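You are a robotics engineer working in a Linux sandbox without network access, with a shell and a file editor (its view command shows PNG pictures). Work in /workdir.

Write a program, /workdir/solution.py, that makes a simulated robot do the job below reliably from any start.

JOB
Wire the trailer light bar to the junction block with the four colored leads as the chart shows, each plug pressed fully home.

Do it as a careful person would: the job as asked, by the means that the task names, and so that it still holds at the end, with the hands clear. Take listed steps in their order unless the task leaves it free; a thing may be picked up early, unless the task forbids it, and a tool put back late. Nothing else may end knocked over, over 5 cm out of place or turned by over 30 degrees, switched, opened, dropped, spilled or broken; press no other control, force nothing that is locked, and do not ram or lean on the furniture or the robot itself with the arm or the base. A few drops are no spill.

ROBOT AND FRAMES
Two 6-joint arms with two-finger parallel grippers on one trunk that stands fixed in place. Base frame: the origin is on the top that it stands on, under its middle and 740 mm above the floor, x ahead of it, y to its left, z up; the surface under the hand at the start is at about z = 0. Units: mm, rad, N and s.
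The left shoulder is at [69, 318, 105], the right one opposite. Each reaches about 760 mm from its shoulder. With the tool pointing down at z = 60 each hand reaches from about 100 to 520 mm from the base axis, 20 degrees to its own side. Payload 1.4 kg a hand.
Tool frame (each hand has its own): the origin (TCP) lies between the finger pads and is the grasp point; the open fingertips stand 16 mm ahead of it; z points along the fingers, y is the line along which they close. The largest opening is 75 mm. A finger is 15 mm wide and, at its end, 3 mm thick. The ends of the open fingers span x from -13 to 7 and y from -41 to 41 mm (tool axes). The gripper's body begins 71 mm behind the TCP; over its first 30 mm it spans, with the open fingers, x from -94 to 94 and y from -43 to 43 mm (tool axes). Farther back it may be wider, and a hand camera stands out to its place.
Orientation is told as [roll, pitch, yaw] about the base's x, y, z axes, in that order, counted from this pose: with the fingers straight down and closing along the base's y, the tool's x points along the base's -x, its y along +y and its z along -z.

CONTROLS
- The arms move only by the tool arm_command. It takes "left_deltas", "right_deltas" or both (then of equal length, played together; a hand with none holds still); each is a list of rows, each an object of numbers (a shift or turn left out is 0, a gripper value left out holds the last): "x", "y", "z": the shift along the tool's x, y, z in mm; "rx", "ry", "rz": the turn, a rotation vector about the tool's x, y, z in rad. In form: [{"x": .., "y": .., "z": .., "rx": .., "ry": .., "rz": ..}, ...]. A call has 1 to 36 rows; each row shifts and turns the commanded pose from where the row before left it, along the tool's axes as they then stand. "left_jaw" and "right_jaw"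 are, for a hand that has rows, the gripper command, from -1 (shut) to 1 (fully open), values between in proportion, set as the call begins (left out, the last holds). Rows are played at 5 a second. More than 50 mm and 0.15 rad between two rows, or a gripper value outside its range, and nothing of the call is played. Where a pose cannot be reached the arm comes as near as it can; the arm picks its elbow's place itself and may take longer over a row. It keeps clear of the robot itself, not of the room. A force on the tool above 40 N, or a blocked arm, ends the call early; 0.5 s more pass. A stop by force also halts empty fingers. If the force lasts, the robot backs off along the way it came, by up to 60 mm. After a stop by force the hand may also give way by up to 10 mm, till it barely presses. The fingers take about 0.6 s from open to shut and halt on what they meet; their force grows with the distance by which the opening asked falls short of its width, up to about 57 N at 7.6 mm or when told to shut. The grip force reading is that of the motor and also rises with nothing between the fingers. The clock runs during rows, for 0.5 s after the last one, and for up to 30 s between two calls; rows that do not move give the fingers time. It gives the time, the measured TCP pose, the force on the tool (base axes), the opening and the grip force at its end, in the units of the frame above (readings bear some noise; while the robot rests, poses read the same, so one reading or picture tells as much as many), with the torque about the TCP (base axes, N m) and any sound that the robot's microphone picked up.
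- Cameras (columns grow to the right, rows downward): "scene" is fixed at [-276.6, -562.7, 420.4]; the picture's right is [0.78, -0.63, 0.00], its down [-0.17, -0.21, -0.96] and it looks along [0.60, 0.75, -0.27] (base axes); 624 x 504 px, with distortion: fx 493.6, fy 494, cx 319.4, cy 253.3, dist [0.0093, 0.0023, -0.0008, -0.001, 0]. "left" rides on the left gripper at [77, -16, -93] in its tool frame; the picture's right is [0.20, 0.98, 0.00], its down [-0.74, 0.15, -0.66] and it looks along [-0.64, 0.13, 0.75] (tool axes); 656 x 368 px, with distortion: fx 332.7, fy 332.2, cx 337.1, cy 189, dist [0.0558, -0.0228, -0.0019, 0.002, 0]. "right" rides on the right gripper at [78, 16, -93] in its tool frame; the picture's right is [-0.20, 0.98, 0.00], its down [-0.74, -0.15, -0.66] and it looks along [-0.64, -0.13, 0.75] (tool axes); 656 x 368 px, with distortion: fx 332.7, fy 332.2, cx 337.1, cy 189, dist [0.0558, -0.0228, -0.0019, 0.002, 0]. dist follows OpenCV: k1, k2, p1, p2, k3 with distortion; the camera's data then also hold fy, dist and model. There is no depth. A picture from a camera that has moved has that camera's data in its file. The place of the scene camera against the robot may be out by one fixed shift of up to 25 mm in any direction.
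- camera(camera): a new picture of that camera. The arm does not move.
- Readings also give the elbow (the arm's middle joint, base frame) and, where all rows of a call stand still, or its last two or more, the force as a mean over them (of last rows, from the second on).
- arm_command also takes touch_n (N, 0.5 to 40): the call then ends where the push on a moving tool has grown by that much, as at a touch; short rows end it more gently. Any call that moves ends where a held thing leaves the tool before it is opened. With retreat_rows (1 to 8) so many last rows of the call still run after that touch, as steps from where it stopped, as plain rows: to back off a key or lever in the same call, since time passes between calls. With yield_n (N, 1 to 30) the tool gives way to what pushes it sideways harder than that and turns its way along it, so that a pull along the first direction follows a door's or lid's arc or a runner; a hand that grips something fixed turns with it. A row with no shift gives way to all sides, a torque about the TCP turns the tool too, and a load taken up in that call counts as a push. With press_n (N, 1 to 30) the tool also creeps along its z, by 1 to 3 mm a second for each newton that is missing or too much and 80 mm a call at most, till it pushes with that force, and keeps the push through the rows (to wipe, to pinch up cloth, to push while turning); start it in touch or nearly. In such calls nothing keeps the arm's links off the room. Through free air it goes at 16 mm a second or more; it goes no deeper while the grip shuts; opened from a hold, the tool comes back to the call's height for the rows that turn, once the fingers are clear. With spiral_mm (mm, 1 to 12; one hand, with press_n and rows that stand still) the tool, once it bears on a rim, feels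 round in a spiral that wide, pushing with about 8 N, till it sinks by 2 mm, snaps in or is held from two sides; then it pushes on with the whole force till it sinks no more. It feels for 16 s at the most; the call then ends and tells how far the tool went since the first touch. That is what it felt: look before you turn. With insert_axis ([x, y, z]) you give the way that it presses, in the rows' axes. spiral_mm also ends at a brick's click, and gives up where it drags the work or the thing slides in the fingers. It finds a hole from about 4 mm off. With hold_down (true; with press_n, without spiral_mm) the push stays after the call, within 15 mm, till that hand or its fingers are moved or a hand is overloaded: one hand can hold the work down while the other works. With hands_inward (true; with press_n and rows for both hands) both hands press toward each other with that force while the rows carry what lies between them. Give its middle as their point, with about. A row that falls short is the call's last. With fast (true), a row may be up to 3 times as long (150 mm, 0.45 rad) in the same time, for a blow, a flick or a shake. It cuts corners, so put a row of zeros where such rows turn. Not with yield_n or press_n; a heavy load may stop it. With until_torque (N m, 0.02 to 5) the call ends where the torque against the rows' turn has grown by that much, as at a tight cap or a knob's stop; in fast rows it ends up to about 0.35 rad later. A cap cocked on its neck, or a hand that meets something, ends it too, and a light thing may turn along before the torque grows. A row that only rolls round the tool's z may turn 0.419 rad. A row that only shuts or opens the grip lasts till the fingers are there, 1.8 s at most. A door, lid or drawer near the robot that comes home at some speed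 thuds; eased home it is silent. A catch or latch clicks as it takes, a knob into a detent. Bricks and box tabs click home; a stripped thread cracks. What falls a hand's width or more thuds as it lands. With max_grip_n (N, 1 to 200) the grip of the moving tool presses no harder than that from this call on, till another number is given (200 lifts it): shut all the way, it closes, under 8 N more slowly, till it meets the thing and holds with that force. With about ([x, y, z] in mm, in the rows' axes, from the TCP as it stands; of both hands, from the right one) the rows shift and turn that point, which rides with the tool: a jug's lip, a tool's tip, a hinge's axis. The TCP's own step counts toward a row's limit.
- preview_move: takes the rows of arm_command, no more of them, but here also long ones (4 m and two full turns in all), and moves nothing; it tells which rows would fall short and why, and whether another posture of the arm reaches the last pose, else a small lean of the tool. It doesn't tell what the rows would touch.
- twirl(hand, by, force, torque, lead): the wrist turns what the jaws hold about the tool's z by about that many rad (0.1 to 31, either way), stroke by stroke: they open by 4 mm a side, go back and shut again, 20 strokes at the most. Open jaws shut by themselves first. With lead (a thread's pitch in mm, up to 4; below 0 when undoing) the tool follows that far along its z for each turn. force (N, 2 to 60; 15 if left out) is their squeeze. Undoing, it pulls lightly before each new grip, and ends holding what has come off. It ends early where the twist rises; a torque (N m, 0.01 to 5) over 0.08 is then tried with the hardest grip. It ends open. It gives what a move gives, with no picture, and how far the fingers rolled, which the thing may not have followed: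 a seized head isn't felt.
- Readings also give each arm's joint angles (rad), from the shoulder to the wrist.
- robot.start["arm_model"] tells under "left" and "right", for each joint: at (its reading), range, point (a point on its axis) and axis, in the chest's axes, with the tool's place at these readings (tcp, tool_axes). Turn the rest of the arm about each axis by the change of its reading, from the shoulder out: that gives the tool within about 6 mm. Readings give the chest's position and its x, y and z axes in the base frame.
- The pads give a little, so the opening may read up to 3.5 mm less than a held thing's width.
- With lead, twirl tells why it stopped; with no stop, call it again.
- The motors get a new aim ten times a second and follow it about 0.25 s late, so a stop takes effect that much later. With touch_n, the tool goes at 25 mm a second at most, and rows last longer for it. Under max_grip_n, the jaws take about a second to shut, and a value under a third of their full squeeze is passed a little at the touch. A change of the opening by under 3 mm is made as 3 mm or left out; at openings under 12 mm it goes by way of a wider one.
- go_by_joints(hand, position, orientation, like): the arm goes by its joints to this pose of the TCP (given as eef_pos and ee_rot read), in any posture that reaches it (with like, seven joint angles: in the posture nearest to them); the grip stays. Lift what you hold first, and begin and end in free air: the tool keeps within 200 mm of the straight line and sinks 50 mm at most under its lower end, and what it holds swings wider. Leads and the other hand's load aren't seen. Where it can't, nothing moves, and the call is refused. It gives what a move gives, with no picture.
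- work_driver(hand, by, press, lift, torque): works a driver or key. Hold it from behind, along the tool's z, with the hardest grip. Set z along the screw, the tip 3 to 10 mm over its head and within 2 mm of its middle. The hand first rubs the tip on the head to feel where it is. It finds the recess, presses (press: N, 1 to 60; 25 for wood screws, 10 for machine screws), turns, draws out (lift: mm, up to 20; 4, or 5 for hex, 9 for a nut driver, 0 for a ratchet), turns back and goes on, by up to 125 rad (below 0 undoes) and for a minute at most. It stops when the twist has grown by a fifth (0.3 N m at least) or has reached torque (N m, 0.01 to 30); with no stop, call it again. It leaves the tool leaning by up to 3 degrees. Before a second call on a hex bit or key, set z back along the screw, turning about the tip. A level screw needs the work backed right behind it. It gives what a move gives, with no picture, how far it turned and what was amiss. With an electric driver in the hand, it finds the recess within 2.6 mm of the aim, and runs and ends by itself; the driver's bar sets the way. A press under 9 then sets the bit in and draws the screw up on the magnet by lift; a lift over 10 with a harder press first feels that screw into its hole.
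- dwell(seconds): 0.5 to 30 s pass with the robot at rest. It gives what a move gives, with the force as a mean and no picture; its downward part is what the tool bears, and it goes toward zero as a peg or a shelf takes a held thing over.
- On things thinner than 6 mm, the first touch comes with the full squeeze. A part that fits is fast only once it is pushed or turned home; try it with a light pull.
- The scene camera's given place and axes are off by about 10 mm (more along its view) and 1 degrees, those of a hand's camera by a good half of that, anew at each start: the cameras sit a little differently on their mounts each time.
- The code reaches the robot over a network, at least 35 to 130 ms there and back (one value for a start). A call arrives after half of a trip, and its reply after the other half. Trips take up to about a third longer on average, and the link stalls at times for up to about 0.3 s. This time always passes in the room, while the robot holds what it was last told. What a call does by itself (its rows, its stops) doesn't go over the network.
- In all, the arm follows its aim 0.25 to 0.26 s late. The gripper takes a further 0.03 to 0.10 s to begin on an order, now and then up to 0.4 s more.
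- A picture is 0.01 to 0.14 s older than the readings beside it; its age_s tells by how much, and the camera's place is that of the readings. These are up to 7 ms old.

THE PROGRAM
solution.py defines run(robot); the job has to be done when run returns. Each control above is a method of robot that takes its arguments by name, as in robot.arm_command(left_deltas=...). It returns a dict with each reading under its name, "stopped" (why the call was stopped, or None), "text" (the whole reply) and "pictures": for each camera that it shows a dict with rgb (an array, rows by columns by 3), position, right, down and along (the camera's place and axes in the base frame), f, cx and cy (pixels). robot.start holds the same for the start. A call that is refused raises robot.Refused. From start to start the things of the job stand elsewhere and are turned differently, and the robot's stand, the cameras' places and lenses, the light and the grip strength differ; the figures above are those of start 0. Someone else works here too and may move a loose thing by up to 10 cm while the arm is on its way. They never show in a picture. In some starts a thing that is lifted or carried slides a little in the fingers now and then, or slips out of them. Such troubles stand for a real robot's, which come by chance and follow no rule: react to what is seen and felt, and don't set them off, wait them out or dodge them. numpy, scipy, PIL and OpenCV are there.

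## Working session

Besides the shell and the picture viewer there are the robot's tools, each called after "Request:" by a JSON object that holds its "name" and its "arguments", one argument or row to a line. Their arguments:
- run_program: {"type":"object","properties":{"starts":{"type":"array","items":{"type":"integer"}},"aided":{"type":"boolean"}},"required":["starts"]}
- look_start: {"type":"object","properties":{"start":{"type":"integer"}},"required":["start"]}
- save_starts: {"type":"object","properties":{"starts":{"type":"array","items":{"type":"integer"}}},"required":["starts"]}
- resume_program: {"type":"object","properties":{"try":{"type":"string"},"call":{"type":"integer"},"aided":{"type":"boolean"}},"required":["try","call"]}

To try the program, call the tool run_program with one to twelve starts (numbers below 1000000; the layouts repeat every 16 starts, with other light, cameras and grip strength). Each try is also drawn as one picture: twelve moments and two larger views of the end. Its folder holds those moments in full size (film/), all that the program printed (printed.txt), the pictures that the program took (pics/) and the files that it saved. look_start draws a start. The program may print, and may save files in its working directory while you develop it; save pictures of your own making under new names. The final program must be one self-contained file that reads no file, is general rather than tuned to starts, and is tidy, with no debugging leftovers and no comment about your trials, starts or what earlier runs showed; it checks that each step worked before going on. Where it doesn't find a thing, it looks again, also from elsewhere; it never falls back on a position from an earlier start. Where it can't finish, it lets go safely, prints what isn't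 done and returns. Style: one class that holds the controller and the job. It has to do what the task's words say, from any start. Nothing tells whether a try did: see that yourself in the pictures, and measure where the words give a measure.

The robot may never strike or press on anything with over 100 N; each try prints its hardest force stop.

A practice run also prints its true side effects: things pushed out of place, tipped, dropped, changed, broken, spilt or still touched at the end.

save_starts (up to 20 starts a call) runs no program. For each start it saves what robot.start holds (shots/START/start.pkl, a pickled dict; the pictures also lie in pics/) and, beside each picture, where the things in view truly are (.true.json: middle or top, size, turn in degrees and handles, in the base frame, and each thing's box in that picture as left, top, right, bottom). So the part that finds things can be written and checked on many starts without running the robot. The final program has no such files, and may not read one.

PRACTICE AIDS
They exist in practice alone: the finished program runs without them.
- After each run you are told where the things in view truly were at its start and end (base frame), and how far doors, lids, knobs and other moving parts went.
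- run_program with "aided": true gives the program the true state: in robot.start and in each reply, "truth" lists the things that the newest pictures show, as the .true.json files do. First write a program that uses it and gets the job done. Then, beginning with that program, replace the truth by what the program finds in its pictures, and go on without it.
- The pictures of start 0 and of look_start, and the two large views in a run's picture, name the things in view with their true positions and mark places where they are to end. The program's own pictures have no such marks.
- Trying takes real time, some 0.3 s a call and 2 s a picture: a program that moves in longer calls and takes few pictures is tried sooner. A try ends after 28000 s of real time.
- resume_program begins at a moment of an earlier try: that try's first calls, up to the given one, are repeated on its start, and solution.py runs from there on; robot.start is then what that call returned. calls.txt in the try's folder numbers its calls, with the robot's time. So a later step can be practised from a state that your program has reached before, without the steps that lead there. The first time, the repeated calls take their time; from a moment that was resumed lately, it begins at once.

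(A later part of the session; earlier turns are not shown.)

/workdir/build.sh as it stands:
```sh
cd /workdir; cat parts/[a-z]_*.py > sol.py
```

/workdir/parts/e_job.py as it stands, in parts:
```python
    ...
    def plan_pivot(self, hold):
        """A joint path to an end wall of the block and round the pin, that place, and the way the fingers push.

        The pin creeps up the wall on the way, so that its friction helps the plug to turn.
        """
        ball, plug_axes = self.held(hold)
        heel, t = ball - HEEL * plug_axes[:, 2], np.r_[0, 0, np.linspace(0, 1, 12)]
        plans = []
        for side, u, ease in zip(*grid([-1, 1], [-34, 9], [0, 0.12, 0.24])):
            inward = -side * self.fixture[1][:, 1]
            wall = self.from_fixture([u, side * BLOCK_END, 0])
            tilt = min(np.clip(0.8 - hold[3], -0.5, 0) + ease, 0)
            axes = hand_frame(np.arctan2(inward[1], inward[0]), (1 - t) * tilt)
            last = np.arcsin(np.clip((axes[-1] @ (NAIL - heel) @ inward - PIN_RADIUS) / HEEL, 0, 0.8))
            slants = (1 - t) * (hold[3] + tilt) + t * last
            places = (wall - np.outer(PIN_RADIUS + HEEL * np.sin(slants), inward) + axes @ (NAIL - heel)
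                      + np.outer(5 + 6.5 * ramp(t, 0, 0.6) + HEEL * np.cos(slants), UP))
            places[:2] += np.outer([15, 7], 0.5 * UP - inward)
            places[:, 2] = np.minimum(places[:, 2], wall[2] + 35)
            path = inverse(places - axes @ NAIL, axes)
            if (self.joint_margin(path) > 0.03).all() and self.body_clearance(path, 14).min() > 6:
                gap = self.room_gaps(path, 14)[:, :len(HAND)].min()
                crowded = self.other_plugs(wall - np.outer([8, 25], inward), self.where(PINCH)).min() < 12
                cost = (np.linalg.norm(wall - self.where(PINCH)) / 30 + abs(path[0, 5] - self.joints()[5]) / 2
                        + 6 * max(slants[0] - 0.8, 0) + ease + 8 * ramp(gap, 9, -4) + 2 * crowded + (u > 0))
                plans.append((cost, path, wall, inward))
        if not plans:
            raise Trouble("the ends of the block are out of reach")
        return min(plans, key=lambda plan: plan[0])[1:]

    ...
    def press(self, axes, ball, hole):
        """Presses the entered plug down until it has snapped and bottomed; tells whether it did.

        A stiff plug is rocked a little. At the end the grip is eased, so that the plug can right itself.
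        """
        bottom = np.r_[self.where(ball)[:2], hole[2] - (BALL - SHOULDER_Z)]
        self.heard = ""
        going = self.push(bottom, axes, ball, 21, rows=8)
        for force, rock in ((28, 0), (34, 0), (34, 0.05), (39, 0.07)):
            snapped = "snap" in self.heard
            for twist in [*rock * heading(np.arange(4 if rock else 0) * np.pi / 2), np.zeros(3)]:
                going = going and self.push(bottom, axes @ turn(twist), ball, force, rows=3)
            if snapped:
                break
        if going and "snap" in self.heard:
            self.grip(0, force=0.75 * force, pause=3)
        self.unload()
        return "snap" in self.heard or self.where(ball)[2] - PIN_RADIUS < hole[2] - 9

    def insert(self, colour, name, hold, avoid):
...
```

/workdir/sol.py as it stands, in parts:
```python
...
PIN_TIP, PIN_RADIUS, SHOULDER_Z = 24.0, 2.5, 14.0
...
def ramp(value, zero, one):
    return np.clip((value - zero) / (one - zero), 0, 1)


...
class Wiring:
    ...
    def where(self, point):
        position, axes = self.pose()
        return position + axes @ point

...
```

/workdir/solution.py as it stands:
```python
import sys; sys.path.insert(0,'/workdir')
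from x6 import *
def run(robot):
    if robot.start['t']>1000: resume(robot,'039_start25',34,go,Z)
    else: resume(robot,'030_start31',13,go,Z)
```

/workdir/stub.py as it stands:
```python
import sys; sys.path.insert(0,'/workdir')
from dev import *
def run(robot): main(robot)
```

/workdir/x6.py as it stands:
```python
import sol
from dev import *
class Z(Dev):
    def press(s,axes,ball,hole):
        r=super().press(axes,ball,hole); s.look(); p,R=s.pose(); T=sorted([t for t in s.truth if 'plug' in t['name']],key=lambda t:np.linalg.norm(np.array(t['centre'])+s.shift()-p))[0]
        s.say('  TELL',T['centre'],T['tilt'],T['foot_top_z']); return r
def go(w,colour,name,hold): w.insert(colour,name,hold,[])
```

```bash
cd /workdir && cat parts/c_vision.py parts/d_plugs.py
```

```text
    # ---------------------------------------------------------------- camera

    def look(self):
        picture = self.robot.camera(camera="left")["pictures"]["left"]
        return {"rgb": picture["rgb"].astype(np.float32), "q": self.reading(), "opening": self.opening()}

    def camera(self, view):
        position, axes = forward(view["q"] + self.offset)
        return position + axes @ self.mount[0], axes @ self.mount[1]

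    def project(self, points, camera):
        p = (points - camera[0]) @ camera[1]
        depth = np.maximum(p[..., 2], 1.0)
        x, y = np.clip(p[..., 0] / depth, -1.6, 1.6), np.clip(p[..., 1] / depth, -1.6, 1.6)
        k1, k2, p1, p2 = self.distortion[:4]
        r = np.minimum(x * x + y * y, 2.0)
        gain = 1 + r * (k1 + r * k2)
        bent = np.stack([x * gain + 2 * p1 * x * y + p2 * (r + 2 * x * x),
                         y * gain + 2 * p2 * x * y + p1 * (r + 2 * y * y)], -1)
        return bent * np.diag(self.lens)[:2] + self.lens[:2, 2]

    def rays(self, pixels):
        flat = cv2.undistortPoints(np.array(pixels, float).reshape(-1, 1, 2), self.lens, self.distortion)[:, 0]
        return np.column_stack([flat, np.ones(len(flat))])

    @staticmethod
    def cast(rays, camera, height):
        """Where rays of the camera meet the level plane at height."""
        d = np.einsum("...ij,...j->...i", camera[1], rays)
        return camera[0] + d * ((height - camera[0][..., 2:]) / d[..., 2:])

    def in_picture(self, pixels, border=2):
        return ((pixels > border) & (pixels < np.array(self.size) - 1 - border)).all(-1)

    def top_view(self, image, camera, height, low, high):
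        """The picture laid on a level plane at 1 mm a pixel, rows along x, and where it is valid."""
        x, y = np.mgrid[low[0]:high[0], low[1]:high[1]]
        points = np.stack([x, y, np.full(x.shape, height)], -1)
        pixels = self.project(points, camera).astype(np.float32)
        valid = self.in_picture(pixels) & (unit(points - camera[0])[..., 2] < -0.33)
        return cv2.remap(image, pixels, None, cv2.INTER_LINEAR, borderMode=cv2.BORDER_REPLICATE), valid

    # ----------------------------------------------------------- calibration

    @staticmethod
    def yellowness(rgb):
        return np.maximum(np.minimum(rgb[..., 0], 1.15 * rgb[..., 1]) - rgb[..., 2], 0)

    def trace_ring(self, yellow, camera, centre, least=0.7):
        """The middle of a socket's yellow ring and the rays to its rim, or None."""
        spokes = heading(np.arange(32) * np.pi / 16)
        radii = RING_RADIUS + np.arange(-3, 3.01, 0.2)
        for _ in range(3):
            pixels = self.project(centre + spokes[:, None] * radii[:, None], camera)
            profile = sample(yellow, pixels)
            drop = np.maximum(profile[:, :-2] - profile[:, 2:], 0) ** 3
            reach = (drop * radii[1:-1]).sum(1) / (drop.sum(1) + 1e-6)
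            inner, outer = profile[:, :5].mean(1), profile[:, -5:].mean(1)
            clear = self.in_picture(pixels).all(1) & (inner - outer > 12) & (outer < 0.5 * inner)
            design = np.column_stack([spokes[:, :2], np.ones(32)])
            for limit in (1.2, 0.7, 0.45):
                if clear.mean() < least:
                    return None
                weights = design[clear].T @ design[clear] + np.diag([0, 0, 4])
                fit = np.linalg.solve(weights, design[clear].T @ (reach[clear] - RING_RADIUS))
                clear &= abs(design @ fit + RING_RADIUS - reach) < limit
            rim = centre + spokes[clear] * reach[clear, None]
            centre = centre + [fit[0], fit[1], 0]
        if clear.mean() < least or abs(fit[2]) > 1.3:
            return None
        return centre, unit((rim - camera[0]) @ camera[1])

    def find_rings(self, view):
        camera, yellow = self.camera(view), self.yellowness(view["rgb"])
        low = np.array([100, -100])
        top, valid = self.top_view(yellow, camera, SOCKET_Z, low, (560, 650))
        radius = np.hypot(*np.mgrid[-13:14, -13:14])
        template = np.clip(np.minimum(radius - 4.0, RING_RADIUS - radius) + 0.5, 0, 1).astype(np.float32)
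        score = cv2.matchTemplate(top, template, cv2.TM_CCOEFF_NORMED) * valid[13:-13, 13:-13]
        peaks = np.argwhere((score > 0.6) & (score == cv2.dilate(score, np.ones((15, 15)))))
        rings = [self.trace_ring(yellow, camera, np.array([*(low + 13 + p), SOCKET_Z])) for p in peaks[:60]]
        return [ring for ring in rings if ring is not None]

    def name_rings(self, rings):
        """Tells which socket each ring is; finds the fixture from their pattern if it is still unknown."""
        names = list(SOCKETS)
        pattern = np.array([complex(*SOCKETS[name]) for name in names])
        seen = np.array([complex(*centre[:2]) for centre, _ in rings])
        if self.fixture is None:
            guesses = [(seen[i] - pattern[k] * spin, spin)
                       for i in range(len(seen)) for j in range(i) for k in range(8) for m in range(8) if k != m
                       for spin in [(seen[i] - seen[j]) / (pattern[k] - pattern[m])]
                       if abs(abs(spin) - 1) < 0.12 and spin.real > 0.5]
        else:
            origin, spin = complex(*self.fixture[0][:2]), complex(*self.fixture[1][:2, 0])
            guesses = [(s - p * spin, spin) for s in seen for p in pattern if abs(s - p * spin - origin) < 20]
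        best = (0, {}, None)
        for origin, spin in guesses:
            gaps = abs(seen[:, None] - origin - pattern * spin)
            score = np.maximum(1 - (gaps.min(0) / 9) ** 2, 0).sum()
            if score > best[0]:
                found = {names[k]: rings[gaps[:, k].argmin()][1] for k in np.flatnonzero(gaps.min(0) < 9)}
                best = (score, found, (np.array([origin.real, origin.imag, 0]), turn(np.angle(spin) * UP)))
        if self.fixture is None:
            if len(best[1]) < 5:
                return {}
            self.fixture = best[2]
        return best[1]

    def adjust(self):
        """Fits the joints' zeros, the camera's mount and the fixture's place to all sightings."""
        count = len(self.sightings)
        rims = [(i, SOCKETS[name], rays) for i, (_, rings) in enumerate(self.sightings) for name, rays in rings.items()]
        index = np.concatenate([[i] * len(rays) for i, _, rays in rims])
        places = np.concatenate([[(*place, SOCKET_Z)] * len(rays) for _, place, rays in rims])
        rays = np.concatenate([rays for _, _, rays in rims])
        angles = np.array([q for q, _ in self.sightings])

        def unpack(x):
            return ((self.nominal_mount[0] + x[6:9], self.nominal_mount[1] @ turn(x[9:12])),
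                    (x[12:15], turn(x[15] * UP)))

        def errors(x):
            mount, fixture = unpack(x)
            position, axes = forward(angles + x[:6] + x[17:].reshape(-1, 6))
            camera = (position + axes @ mount[0])[index], (axes @ mount[1])[index]
            centres = places @ fixture[1].T + fixture[0]
            miss = np.linalg.norm(self.cast(rays, camera, centres[:, 2:]) - centres, axis=1) - RING_RADIUS - x[16]
            tips = [(unit((tip - mount[0]) @ mount[1]) - ray) / 0.002 for tip, ray in self.tips]
            return np.concatenate([miss * 500 / np.linalg.norm(centres - camera[0], axis=1), *tips])

        spread = np.r_[0.003, 0.008, 0.008, 0.05, 0.02, 0.05, [5] * 3, [0.008] * 3, 1e3, 1e3, 4, 1, 0.2, [0.003] * (6 * count)]
        x = np.r_[self.offset, self.mount[0] - self.nominal_mount[0], turn_between(self.nominal_mount[1], self.mount[1]),
                  self.fixture[0], turn_between(np.eye(3), self.fixture[1])[2], 0, np.zeros(6 * count)]
        for step in range(7):
            e = errors(x)
            jacobian = np.zeros((len(e), len(x)))
            for k in range(17):
                jacobian[:, k] = (errors(x + 1e-6 * (np.arange(len(x)) == k)) - e) / 1e-6
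            for i in range(count):
                rows = np.flatnonzero(index == i)
                jacobian[rows, 17 + 6 * i:23 + 6 * i] = jacobian[rows, :6]
            weighted = jacobian.T / (1 + (e / (2 + 30 * 0.3 ** step)) ** 2)
            x -= np.linalg.solve(weighted @ jacobian + np.diag(spread ** -2), weighted @ e + x / spread ** 2)
        self.offset = x[:6]
        self.mount, self.fixture = unpack(x)

    def learn(self, view):
        rings = self.name_rings(self.find_rings(view))
        if len(rings) >= 2:
            self.sightings.append((view["q"], rings))
            self.adjust()
        return rings

    def find_fingertips(self, views):
        """Sights the fingertips: they are what stays dark in all of the views."""
        red = np.mean([view["rgb"][..., 0] for view in views], 0)
        half = np.mean([view["opening"] for view in views]) / 2
        tips = []
        for side in (-1, 1):
            tip = FINGERTIP * [1, side, 1] + [0, side * half - 0.5, 0]
            steps = np.arange(-12, 12, 0.25)
            pixels = self.project(tip, self.mount) + np.stack(np.meshgrid(steps, steps), -1)
            patch = sample(red, pixels)
            dark, light = np.percentile(patch[-16:], 15), np.median(patch[:32, 24:72])
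            labels = cv2.connectedComponents((patch < 0.55 * dark + 0.45 * light).astype(np.uint8))[1]
            rows, columns = np.nonzero(labels == labels[-1, patch[-1].argmin()])
            end = columns[rows < rows.min() + 8]
            if light > 1.3 * dark and rows.min() > 8 and np.ptp(end) < 45:
                tips.append((tip, unit(self.rays(pixels[rows.min(), int(round(end.mean()))])[0])))
        return tips

    # ---------------------------------------------------------- seeing plugs

    def learn_bench(self, views):
        """The bench's colour, against which the leads' colours are judged."""
        points = self.from_fixture([[u, v, 0] for u in range(-140, -60, 8) for v in range(-280, 280, 8)])
        colours = []
        for view in views:
            pixels = self.project(points, self.camera(view))
            u, v = pixels[self.in_picture(pixels)].astype(int).T
            colours.append(view["rgb"][v, u][self.finger_mask(view)[v, u] == 0])
        self.bench = np.median(np.log(np.vstack(colours) + 1), 0)

    def tints(self, view):
        """How much redder, warmer and lighter than the bench each pixel is."""
        logs = np.log(cv2.GaussianBlur(view["rgb"], (0, 0), 0.8) + 1) - self.bench
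        return logs[..., 0] - logs[..., 1], logs[..., 1] - logs[..., 2], logs[..., 1]

    def likeness(self, view, colour):
        """How much each pixel looks like a lead of that colour, from 0 to 1."""
        red, warm, light = self.tints(view)
        if colour == "green":
            like = ramp(red + 0.3 * np.maximum(warm - 0.3, 0), -0.22, -0.45) * ramp(warm - red, 0.15, 0.35)
        elif colour == "yellow":
            like = ramp(warm - 0.7 * red, 0.12, 0.4) * ramp(red, -0.45, -0.32) * ramp(red, 0.25, 0.12)
        elif colour == "brown":
            like = ramp(red - 0.35 * warm + 0.05 * light, 0.04, 0.11) * ramp(red, 0.55, 0.4) * ramp(warm, 0.35, 0.2)
        else:
            like = (ramp(red + warm, -0.1, -0.26) * ramp(red, -0.4, -0.3) * ramp(warm, 0.1, 0)
                    * ramp(light, -0.35, 0.05))
        return like.astype(np.float32)

    def finger_mask(self, view, margin=2):
        mask = np.zeros(self.size[::-1], np.uint8)
        for side in (-1, 1):
            sections = (FINGER_SECTIONS + [0, view["opening"] / 2, 0]) * [1, side, 1]
            for pair in zip(sections, sections[1:]):
                corners = self.project(np.vstack(pair), self.mount)
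                cv2.fillConvexPoly(mask, cv2.convexHull(np.round(corners).astype(np.int32)), 1)
        mask[-30:, self.size[0] // 4:] = 1
        return cv2.dilate(mask, np.ones((2 * margin + 1,) * 2))

    def solid_mask(self, view, boxes):
        """The pixels that boxes of the fixture's frame cover."""
        mask, camera = np.zeros(self.size[::-1], np.uint8), self.camera(view)
        for u0, u1, v0, v1, top in boxes:
            cuts = np.linspace(v0, v1, int((v1 - v0) / 60) + 2)
            for ends in zip(cuts, cuts[1:]):
                corners = self.from_fixture([[u, v, z] for u in (u0, u1) for v in ends for z in (9, top)])
                if (unit(corners - camera[0]) @ camera[1][:, 2]).min() > 0.25:
                    pixels = np.round(self.project(corners, camera)).astype(np.int32)
                    cv2.fillConvexPoly(mask, cv2.convexHull(pixels), 1)
        return mask

    def hiding_mask(self, view, raised):
        """The pixels in which no loose plug is sought, be it on the bench or raised on the fixture."""
        seated = [(u - 10, u + 10, v - 10, v + 10, SOCKET_Z + 40) for u, v in map(SOCKETS.get, self.seated)]
        solids = SOLIDS[-3:] if raised else SOLIDS[SOLIDS[:, 4] > 8] + [-1, 1, -1, 1, 1]
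        return self.finger_mask(view) | self.solid_mask(view, seated + list(solids))

    def clear_of_arm(self, view, points, margin=0):
        """Tells whether the camera sees points past the robot's own upper arm."""
        shoulder, elbow = linkage(view["q"])[2:4]
        rays = np.linspace(self.camera(view)[0], points, 40)
        return segment_distance(rays, shoulder - 30 * UP, elbow).min(0) > 42 + margin

    def shows(self, view, points):
        """Tells at which points a view would show a plug well."""
        camera = self.camera(view)
        pixels = self.project(points, camera)
        masks = [sample(cv2.dilate(self.hiding_mask(view, raised), np.ones((11, 11))), pixels) for raised in (0, 1)]
        return (self.in_picture(pixels, 20) & (np.where(points[:, 2] > 25, masks[1], masks[0]) == 0)
                & (unit(points - camera[0])[:, 2] < -0.7) & self.clear_of_arm(view, points, 10))

    def surface(self, points):
        """The height of the bench or the fixture under points."""
        local = self.to_fixture(points)
        u, v = local[..., 0], local[..., 1]
        height = np.zeros(u.shape)
        for u0, u1, v0, v1, top in SOLIDS:
            height = np.maximum(height, top * ((u > u0) & (u < u1) & (v > v0) & (v < v1)))
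        return height + self.fixture[0][2]

    def fit_plug(self, like, hidden, camera, pose_of, spread, widths=(2.0, 0.8)):
        """Fits a plug's outline to a likeness picture; pose_of turns the unknowns into its pose.

        Gives the unknowns and the overlap of outline and picture, from 0 to 1.
        """
        def outline(x, pixels):
            centre, axes = pose_of(x)
            return [hull_distance(self.project(centre + part @ axes.T, camera), pixels) for part in PLUG]

        def errors(x):
            drawn = ramp(np.min(outline(x[:-1], pixels)[:3], 0) - x[-1], width * scale, -width * scale)
            return drawn - seen

        spread = np.append(spread, 0.35)
        x = np.zeros(len(spread))
        for width in widths:
            centre, axes = pose_of(x[:-1])
            scale = self.lens[0, 0] / max((centre - camera[0]) @ camera[1][:, 2], 60)
            corners = self.project(centre + np.vstack(PLUG) @ axes.T, camera)
            low = np.maximum(corners.min(0) - 6 * scale, 0).astype(int)
            high = np.minimum(corners.max(0) + 6 * scale, self.size).astype(int)
            stride = max(1, int(width * scale / 1.5))
            pixels = np.mgrid[low[0]:max(high[0], low[0]):stride, low[1]:max(high[1], low[1]):stride].reshape(2, -1).T
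            parts = outline(x[:-1], pixels)
            near = (np.min(parts[:3], 0) < (3 + width) * scale) & (parts[3] > 0.5 * scale)
            pixels = pixels[near & (hidden[pixels[:, 1], pixels[:, 0]] == 0)]
            if len(pixels) * stride ** 2 < 250 * scale ** 2:
                return x[:-1], 0.0
            seen = like[pixels[:, 1], pixels[:, 0]]
            for _ in range(5):
                e = errors(x)
                jacobian = np.stack([(errors(x + 0.01 * step) - e) / 0.01 for step in np.diag(spread)], 1)
                gain = 2.0 * stride ** 2
                step = np.linalg.solve(gain * jacobian.T @ jacobian + np.eye(len(x)), gain * jacobian.T @ e + x / spread)
                x = np.clip(x - spread * np.clip(step, -0.7, 0.7), -2.5 * spread, 2.5 * spread)
        drawn = errors(x) + seen
        return x[:-1], np.minimum(drawn, seen).sum() / (np.maximum(drawn, seen).sum() + 1e-6)

    @staticmethod
    def lying(direction, pitch=0.0):
        """The axes of a plug that lies with its pin toward direction."""
        return hand_frame(direction, np.pi / 2 - pitch)

    def find_plugs(self, view, colour, near=None, raised=False):
        """The plugs of a colour that lie on the bench, or on the fixture, as (overlap, middle, pin's direction)."""
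        camera, like, hidden = self.camera(view), self.likeness(view, colour), self.hiding_mask(view, raised)
        x, y = np.mgrid[20:470:2, -250:780:2] if near is None else np.mgrid[-40:41:2, -40:41:2] + near[:2, None, None]
        points = np.stack([x, y, np.zeros(x.shape)], -1)
        points[..., 2] = self.surface(points) + 7
        pixels = self.project(points, camera)
        valid = self.in_picture(pixels) & (unit(points - camera[0])[..., 2] < -0.55) & (np.hypot(x, y) > 60)
        valid &= (points[..., 2] > self.fixture[0][2] + 25) == raised
        if colour == "white":
            valid &= self.to_fixture(points)[..., 0] < BAR_FRONT - 4
        top = sample(cv2.GaussianBlur(like * (1 - hidden), (0, 0), 1), pixels) * valid
        core = cv2.GaussianBlur(top, (0, 0), 2.0)
        score = core - cv2.GaussianBlur(top, (0, 0), 8.0)
        peaks = np.argwhere((core > 0.55) & (score > 0.25) & (score == cv2.dilate(score, np.ones((9, 9)))))

        def attempt(middle, direction):
            fit, overlap = self.fit_plug(like, hidden, camera, lambda x: (middle + x[:3], self.lying(direction + x[3], x[4])),
                                         [8, 8, 0.5, 0.4, 0.03], (3.0, 1.8, 0.8))
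            return overlap, middle + fit[:3], direction + fit[3]

        found = []
        for i, j in sorted(peaks, key=lambda p: -score[tuple(p)])[:8]:
            start = points[i, j]
            offsets = points[..., :2] - start[:2]
            weight = top * np.exp(-(offsets ** 2).sum(-1) / 500)
            axis = np.angle((weight * (offsets @ [1, 1j]) ** 2).sum()) / 2
            best = max((attempt(start, axis + swing) for swing in (0, np.pi)), key=lambda t: t[0])
            if 0.4 < best[0] < 0.8:
                best = max([best] + [attempt(start, axis + swing) for swing in (0.9, 2.2, -0.9, -2.2)], key=lambda t: t[0])
            if best[0] > 0.5:
                best = max(best, attempt(best[1], best[2] + np.pi), key=lambda t: t[0])
            found.append(best)
        plugs = []
        for plug in sorted(found, key=lambda t: -t[0]):
            shown = self.project(plug[1] + np.outer([-12, 0, 12], heading(plug[2])), camera)
            whole = self.in_picture(shown).all() and not sample(hidden, shown).any() and self.clear_of_arm(view, plug[1])
            if whole and plug[0] > 0.66 and all(np.linalg.norm(plug[1] - other[1]) > 12 for other in plugs):
                plugs.append(plug)
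        return plugs

    @staticmethod
    def outline(ball, axes, eye):
        """Points on the edges of plugs, given by the middle of the pin's round end, and the edges' normals."""
        ball, (front, side, axis) = ball[:, None], np.moveaxis(axes[:, None], -1, 0)
        sight = unit(ball - eye)
        across = unit(np.cross(side, sight))
        upper = 7 * front * np.sign((sight * axis).sum(-1, keepdims=True))
        far = np.sign((sight * side).sum(-1, keepdims=True))
        nose, rear = ball - (BALL - SHOULDER_Z) * axis, ball - (BALL + SHOULDER_Z) * axis
        arc = np.linspace(-1.35, 1.35, 7)[:, None]
        outward = np.cos(arc) * across + np.sin(arc) * side
        edges = [(ball + PIN_RADIUS * outward, outward),
                 (nose + upper + np.c_[[-5, -4, -3, 3, 4, 5]] * side, across),
                 (rear - upper + np.c_[[-5.5, -5, 5, 5.5]] * side, across),
                 (rear + upper + np.c_[[-4.5, -2, 2, 4.5]] * side, across)]
        for sign in (-1, 1):
            edges.append((rear - np.c_[[5.5, 7.5, 9.3]] * axis + sign * np.c_[[3.4, 3.05, 2.7]] * side, side))
            edges.append((nose - np.c_[[1.5, 3.5, 5.5]] * axis + sign * (7 * side + 5 * far * front), side))
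        return (np.concatenate([points for points, _ in edges], 1),
                np.concatenate([np.broadcast_to(normals, points.shape) for points, normals in edges], 1))

    def match_edges(self, view, camera, pose_of, guess, spread):
        """Fits a plug's edges to a picture; gives the unknowns and the edges' strength, from 0 to 1."""
        image = np.log(cv2.GaussianBlur(view["rgb"], (0, 0), 0.7) + 12)

        def strength(x):
            points, normals = self.outline(*pose_of(x), camera[0])
            reach = np.linalg.norm(points - camera[0], axis=-1, keepdims=True) / 300 * normals
            inner, outer = (cv2.remap(image, self.project(points + step, camera).astype(np.float32), None,
                                      cv2.INTER_LINEAR, borderMode=cv2.BORDER_REPLICATE) for step in (-reach, reach))
            contrast = np.linalg.norm(inner - outer, axis=-1)
            return (contrast / (contrast + 0.3)).mean(1)

        x = guess + 1.3 * np.multiply(spread, self.random.normal(size=(12000, len(guess))))
        for shrink in (0.3, 0.12, 0.05, 0):
            merit = 130 * strength(x) - (((x - guess) / spread) ** 2).sum(1)
            x = np.repeat(x[np.argsort(-merit)[:40]], 60, 0)
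            x += shrink * np.multiply(spread, self.random.normal(size=x.shape))
        return x[0], strength(x[:1])[0]

    def confirm(self, view, middle, direction, spread=3.0):
        """A lying plug's middle and direction from its edges, and their strength."""
        def pose_of(x):
            return np.c_[x[:, :2], np.full(len(x), middle[2])] + BALL * heading(x[:, 2]), self.lying(x[:, 2])

        fit, strength = self.match_edges(view, self.camera(view), pose_of, np.r_[middle[:2], direction], [spread, spread, 0.08])
        return np.r_[fit[:2], middle[2]], fit[2], strength

    @staticmethod
    def held(hold):
        """The pin's round end and the plug's axes in the tool frame.

        A hold is x, y and z of that end, and the plug's angle from the fingers toward the camera.
        """
        return hold[..., :3], turn(hold[..., 3:] * [0, 1, 0])

    def has_colour(self, view, hold, colour):
        """Tells whether the held plug is of that colour, allowing for glints and the fingers' shade."""
        ball, axes = self.held(hold)
        y, z = grid([-3, 0, 3], [0, 4, 8, 11])
        pixels = self.project(ball + np.c_[np.full(len(y), 7), y, z - BALL] @ axes.T, self.mount)
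        tint = [np.median(sample(plane, pixels)) for plane in self.tints(view)[:2]]
        misses = {name: np.hypot(*np.subtract(tint, TINTS[name])) for name in CHART}
        return misses[colour] < 2 * min(misses.values()) + 0.06

    def see_hold(self, view, guess, spread):
        return self.match_edges(view, self.mount, self.held, guess, spread)
```

```bash
cd /workdir && cat dev.py sm.py && ls runs | tail -30
```

```text
import sys,pickle,time,traceback; sys.path.insert(0,'/workdir')
from sol import *
np.set_printoptions(precision=3, suppress=True, linewidth=220)
class Dev(Wiring):
    def __init__(s,robot):
        s.f=open('log.txt','w'); s.views=[]; s.calls=0; s.truth=[]; s.t0=time.time()
        s.snaps=[]; s.n=0
        class P:
            start=robot.start; Refused=robot.Refused
            def __getattr__(_,k):
                def f(**a):
                    s.n+=1; return getattr(robot,k)(**a)
                return f
        super().__init__(P())
    def snap(s,name,*args):
        s.snaps.append(dict(n=s.n,name=name,args=args,state=pickle.dumps({k:v for k,v in s.__dict__.items() if k not in('robot','f','views','snaps','state','t0','truth')})))
        s.say('SNAP',len(s.snaps)-1,'call',s.n,name,[a for a in args if isinstance(a,str)])
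    def stand_up(s,*a): s.snap('stand_up',*a); r=super().stand_up(*a); s.say('  GAP',0,r); return r
    def choose(s,colour):
        s.snap('connect',colour,next(n for c,n in ORDER if c==colour and n not in s.seated)); r=super().choose(colour)
        if r is None: s.say('TROUBLE none found')
        return r
    def plan_pivot(s,hold):
        r=super().plan_pivot(hold); s.say('  PIVOT',s.to_fixture(r[1]).round(),'slant',round(np.degrees(hold[3]+np.arcsin(forward(r[0][0])[1][2,0])))); return r
    def say(s,*a): print(*a,file=s.f,flush=True)
    def play(s,commands,**k):
        r=super().play(commands,**k); L=s.state; s.calls+=1
        extra=[l[:160] for l in L['text'].split('\n') if not l.startswith(('stops so far','left_','right_','chest','t:','left joints allow','right joints allow','truth'))]
        fr=sys._getframe(1); names=[]
        while fr and len(names)<2:
            if fr.f_code.co_name not in('play','follow'): names.append(fr.f_code.co_name)
            fr=fr.f_back
        s.say('   .',len(commands),'<'.join(names),'t',L['t'],'p',s.pose()[0].round(1),'lag',(1000*(s.command-s.reading())).round(0),'F',L['left_ft_force'],'o',L['left_opening'],L['left_gripper_force'],extra or '')
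        return r
    def look(s):
        cam=s.robot.camera; got={}
        class R:
            def camera(_,**k): got.update(cam(**k)); return got
        r0=s.robot; s.robot=R()
        try: v=super().look()
        finally: s.robot=r0
        s.truth=got.get('truth',[]); v['id']=len(s.views)
        s.views.append(dict(rgb=cv2.imencode('.png',v['rgb'].astype(np.uint8)[...,::-1])[1],q=v['q'],opening=v['opening'],truth=s.truth,lag=s.command-s.reading(),offset=s.offset.copy(),mount=s.mount,fixture=s.fixture,lens=s.lens.copy(),t=s.state['t'],by=sys._getframe(1).f_code.co_name,seated=dict(s.seated)))
        s.say('  LOOK',v['id'],s.views[-1]['by']); return v
    def shift(s): f=s.fixture[0]; return f-[259.5,270 if f[1]>245 else 220,0]
    def tr(s,colour): return [(np.array(t['centre'])+s.shift(),t.get('tilt')) for t in s.truth if 'plug' in t['name'] and colour in t['name']]
    def find_plugs(s,view,colour,*a,**k):
        r=super().find_plugs(view,colour,*a,**k)
        if sys._getframe(1).f_code.co_name!='note_plugs': s.say('  find',view['id'],colour,k.get('raised') or '',[(float(round(o,2)),s.to_fixture(c).round().astype(int).tolist(),round(np.degrees(d)%360)) for o,c,d in r],'truth',[(s.to_fixture(c).round().astype(int).tolist(),t) for c,t in s.tr(colour)])
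        return r
    def see_hold(s,view,guess,spread):
        h,o=super().see_hold(view,guess,spread); p,R=s.pose(); T=sorted(s.tr(''),key=lambda t:np.linalg.norm(t[0]-p)); s.views[view['id']].update(guess=guess,hold=h,spread=spread)
        ball,ax=s.held(h)
        s.say('  HOLD',view['id'],h[:3].round(1),round(np.degrees(h[3])),'edge',round(o,2),'c',(ball-BALL*ax[:,2]).round(1),'tilt',round(np.degrees(np.arccos(-(R@ax)[2,2]))),'truth',*(((R.T@(T[0][0]-p)).round(1),T[0][1]) if T else '')); return h,o
    def confirm(s,view,m,d,**k):
        r=super().confirm(view,m,d,**k); s.say('  confirm',view['id'],m.round(),r[0].round(),round(r[2],2)); return r
    def pick(s,colour,g):
        s.say('PICK',colour,s.to_fixture(g.middle).round(),round(np.degrees(g.direction)%360),'cost',round(g.cost,2),'angle',round(90-np.degrees(g.tilt)),'lean',round(np.degrees(g.axes[2,1]))); return super().pick(colour,g)
    def approach(s,colour,g):
        g=super().approach(colour,g); s.say('GRASP q',g.way.quarter+4*(g.way.backs[0]>14),'cost',round(g.cost,1),'tilt',g.tilt,'lean',round(g.axes[2,1],2),'off',(g.place-g.middle).round(1)); return g
    def insert(s,colour,name,hold,avoid):
        s.snap('insert',colour,name,hold); s.say('INSERT',colour,name); r=super().insert(colour,name,hold,avoid); s.say('DONE' if r else 'FAILED',colour,name,'az',round(np.degrees(avoid[-1])),'t',s.state['t']); return r
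    def probe(s,place,axes,ball,depth):
        h=super().probe(place,axes,ball,depth); f=unit(axes[:,0]*[1,1,0]); e=s.where(ball)-place; s.say('  PROBE h',round(h,1),'off',round(e@f,1),round(e@np.cross(UP,f),1),'F',s.state['left_ft_force'][2]); return h
    def press(s,axes,ball,hole):
        r=super().press(axes,ball,hole); s.say('  PRESS',r,s.heard,'depth',round(s.where(ball)[2]-2.5-hole[2],1)); return r
    def trace_ring(s,y,c,centre,least=0.7):
        r=super().trace_ring(y,c,centre,least)
        if least<0.7: s.say('  RING',None if r is None else ((r[0]-centre).round(1),len(r[1])))
        return r
    def lay_down(s,colour):
        s.snap('lay_down',colour); super().lay_down(colour); m,d=s.loose[colour][0]; s.say('LAID',colour,s.to_fixture(m).round(),round(np.degrees(d)))
    def inspect(s):
        s.snap('inspect'); n=len(s.views); super().inspect(); T={}
        for v in s.views[n:]:
            for t in v['truth']:
                if 'plug' in t['name']:
                    c=s.to_fixture(np.array(t['centre'])+s.shift()); k=min(SOCKETS,key=lambda k:np.hypot(*(c[:2]-SOCKETS[k])))
                    if np.hypot(*(c[:2]-SOCKETS[k]))<6 and c[2]<62: T[k]=(t['name'][0],t['centre'][2],t.get('tilt'))
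        s.say('RESULT',len(s.seated),len(T),' '.join(f'{k}:{c}{z:.0f}/{t}' for k,(c,z,t) in sorted(T.items())),'t',s.state['t'])
    def close_on(s,axes):
        n=s.n; super().close_on(axes)
        if s.n>n+1: s.say('SQUARED',s.n-n,s.opening())
    def report(s,t): s.say('TROUBLE',t)
    def save(s):
        st={k:v for k,v in s.robot.start.items() if k!='pictures'}; st['pictures']={'left':s.robot.start['pictures']['left']}
        pickle.dump(dict(start=st,views=s.views,snaps=s.snaps),open('views.pkl','wb')); s.say('real time',round(time.time()-s.t0),'calls',s.calls,'band',s.band*1000)
class Fake:
    def __init__(s,start): s.start=start
def offline(run,cls=Wiring):
    d=pickle.load(open(run+'/views.pkl','rb')); w=cls(Fake(d['start']))
    for v in d['views']: v['rgb']=cv2.imdecode(v['rgb'],1)[...,::-1].astype(np.float32)
    return w,d['views']

def main(robot,cls=Dev):
    w=cls(robot)
    try: w.run()
    except Exception: w.say(traceback.format_exc())
    w.save()

def resume(robot,run,k,then,cls=Dev):
    d=pickle.load(open('/workdir/runs/'+run+'/views.pkl','rb')); sn=d['snaps'][k]
    now=robot.start
    class R:
        start=d['start']; Refused=robot.Refused
        def __getattr__(_,k): return getattr(robot,k)
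    w=cls(R()); w.__dict__.update(pickle.loads(sn['state'])); w.state=now
    try: then(w,*sn['args'])
    except Exception: w.say(traceback.format_exc())
    w.save()
import sys,glob,re
for s in sys.argv[1:]:
    run=sorted(glob.glob('/workdir/runs/*_start'+s))[-1] if s.isdigit() else s; print('==',run[-11:]); line=''; prev=None; cnt=0
    def flush():
        global line,prev,cnt
        if line: 
            key=re.sub(r'#\d+|v\d+','',line)
            if key==prev: cnt+=1
            else:
                if cnt: print('   x',cnt)
                print(line[:230]); cnt=0
            prev=key
        line=''
    look=0
    for l in open(run+'/log.txt'):
        l=l.rstrip()
        if l.startswith('  LOOK'): look=l.split()[1]
        if l.startswith('SNAP') and ('connect' in l or 'inspect' in l):
            flush(); line='#'+l.split()[1]+' '+re.sub(r"[\[\]',]",'',l.split(' ',5)[5])+':'
        elif l.startswith('PICK'):
            m=re.match(r'PICK \w+ \[\s*(\S+?)\.\s+(\S+?)\.\s+(\S+?)\.\] (\d+) cost (\S+) angle (\S+)',l); line+=f' v{look} pick({m[1]},{m[2]}{","+m[3] if int(m[3])>20 else ""} {m[4]}d a{m[6]})'
        elif l.startswith('GRASP') and l.split()[2]!='0': line+=' q'+l.split()[2]
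        elif l.startswith('SQUARED'): line+=' sq'+l.split()[1]+'>'+l.split()[2]
        elif l.startswith('  GAP'): line+=' piv'+('' if 'True' in l else '!'+l.split()[1])
        elif l.startswith('TROUBLE'): line+=' !'+re.sub(r'the (\w+ )?plug ','',l[8:])
        elif l.startswith('DONE'): line+=' OK'
        elif l.startswith('FAILED'): line+=' fail'
        elif l.startswith('LAID'): line+=' laid'+re.sub(r'\s+',' ',l.split(' ',2)[2]).replace('.','')
        elif l.startswith(('RESULT','Trace','real')) or re.match(r'\w*Error',l): flush(); line=l
        elif l.startswith(('DRAG','FREE','PULL')): line+=' '+l
        elif 'out of reach' in l: line+=' [reach]'
        elif 'stopped' in l: line+=' [stop:'+('left' if 'left the tool' in l else 'force' if 'force on' in l else 'blocked')+']'
    flush()
030_start24
030_start25
030_start26
030_start27
030_start28
030_start29
030_start30
030_start31
031_start27
032_start27
033_start24
034_start24
035_start27
036_start27
037_start26
038_start28
039_start16
039_start17
039_start18
039_start19
039_start20
039_start21
039_start25
039_start28
040_start25
041_start28
042_start28
043_start28
044_start31
045_start25
```

```bash
cd /workdir && python - <<'E'
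p='parts/e_job.py'; s=open(p).read()
s=s.replace('''        return "snap" in self.heard or self.where(ball)[2] - PIN_RADIUS < hole[2] - 9
''','''        return "snap" in self.heard
''')
s=s.replace("+ 6 * max(slants[0] - 0.8, 0) + ease + 8 * ramp(gap, 9, -4) + 2 * crowded + (u > 0))","+ 10 * max(slants[0] - 0.8, 0) + ease + 8 * ramp(gap, 9, -4) + 2 * (crowded + 0.0) + 2 * (u > 0))")
s=s.replace("2 * (crowded + 0.0) + 2 * (u > 0)","2 * crowded + 2 * (u > 0)")
open(p,'w').write(s)
E
sh build.sh; grep -h -B3 -A8 "rise<insert" runs/039_start*/log.txt | awk '/rise<insert/{match($0,/F \[[^]]*\]/); f=substr($0,RSTART+3,RLENGTH-4); split(f,a,","); n=sqrt(a[1]^2+a[2]^2+a[3]^2); if(n>9) print n, $0}' | cut -c1-220 | head -20
```

```text
13.7193    . 2 rise<insert t 488.0 p [251.5 341.6  76.1] lag [ -2. -18. -46.  49.  -1.  -1.] F [0.7, 0.2, -13.7] o 13.0 54.7 
13.4841    . 2 rise<insert t 497.1 p [251.4 342.5  76. ] lag [  0. -17. -47.  50.  -1.  -0.] F [2.2, -0.3, -13.3] o 13.0 54.4 
11.7137    . 3 rise<insert t 506.4 p [251.  341.8  75.7] lag [ -2. -18. -48.  49.  -2.  -1.] F [1.1, 1.2, -11.6] o 13.0 54.7 
15.1638    . 3 rise<insert t 515.8 p [251.6 341.8  75.9] lag [ -2. -20. -46.  50.  -0.   0.] F [1.2, 0.7, -15.1] o 13.0 55.3 
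14.6373    . 3 rise<insert t 525.0 p [251.1 342.4  75.9] lag [ -4. -19. -47.  50.  -1.  -1.] F [0.3, -1.0, -14.6] o 13.0 55.3 
13.5126    . 3 rise<insert t 534.3 p [251.3 342.2  75.7] lag [ -1. -18. -48.  50.   0.   0.] F [-0.5, 0.3, -13.5] o 13.0 55.0 
15.2476    . 3 rise<insert t 543.9 p [251.1 342.7  75.6] lag [ -0. -23. -45.  48.  -2.   1.] F [0.9, -0.8, -15.2] o 13.0 54.6 
14.0464    . 3 rise<insert t 553.1 p [251.1 342.2  75.8] lag [ -0. -19. -47.  49.  -1.   1.] F [0.7, -0.9, -14.0] o 13.0 54.6 
11.8207    . 3 rise<insert t 390.5 p [409.9 314.6  83.2] lag [ -2. -27. -31.  37.   1.   1.] F [-3.1, -0.4, -11.4] o 13.0 58.0 
10.5882    . 3 rise<insert t 400.2 p [409.9 316.6  82.9] lag [ -1. -21. -41.  45.   0.   0.] F [-3.1, 0.7, -10.1] o 13.0 58.5 
11.7427    . 3 rise<insert t 409.9 p [409.3 314.9  82.9] lag [  0. -19. -43.  46.   1.   0.] F [-1.8, -0.3, -11.6] o 13.0 58.1 
11.6043    . 3 rise<insert t 419.6 p [409.4 315.2  83. ] lag [  0. -17. -45.  48.  -2.  -1.] F [-3.2, 1.1, -11.1] o 13.0 58.6 
12.8895    . 3 rise<insert t 429.2 p [409.1 315.6  83.1] lag [ -2. -14. -48.  49.   1.   0.] F [-2.2, -0.1, -12.7] o 13.0 58.1 
12.4968    . 3 rise<insert t 438.9 p [409.5 316.2  83.2] lag [  2. -20. -40.  44.   2.  -0.] F [-2.2, -0.2, -12.3] o 13.0 57.8 
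12.4551    . 3 rise<insert t 448.6 p [409.6 314.9  83.1] lag [ -0. -23. -36.  40.  -1.  -2.] F [-2.5, 0.2, -12.2] o 13.0 57.9 
11.6795    . 3 rise<insert t 458.4 p [409.2 315.4  83.1] lag [ -0. -16. -46.  49.  -2.   0.] F [-2.0, 0.4, -11.5] o 13.0 58.3 
```

```bash
cd /workdir && cp stub.py solution.py && cp -r parts tmp/parts_046
```

```text
(no output)
```

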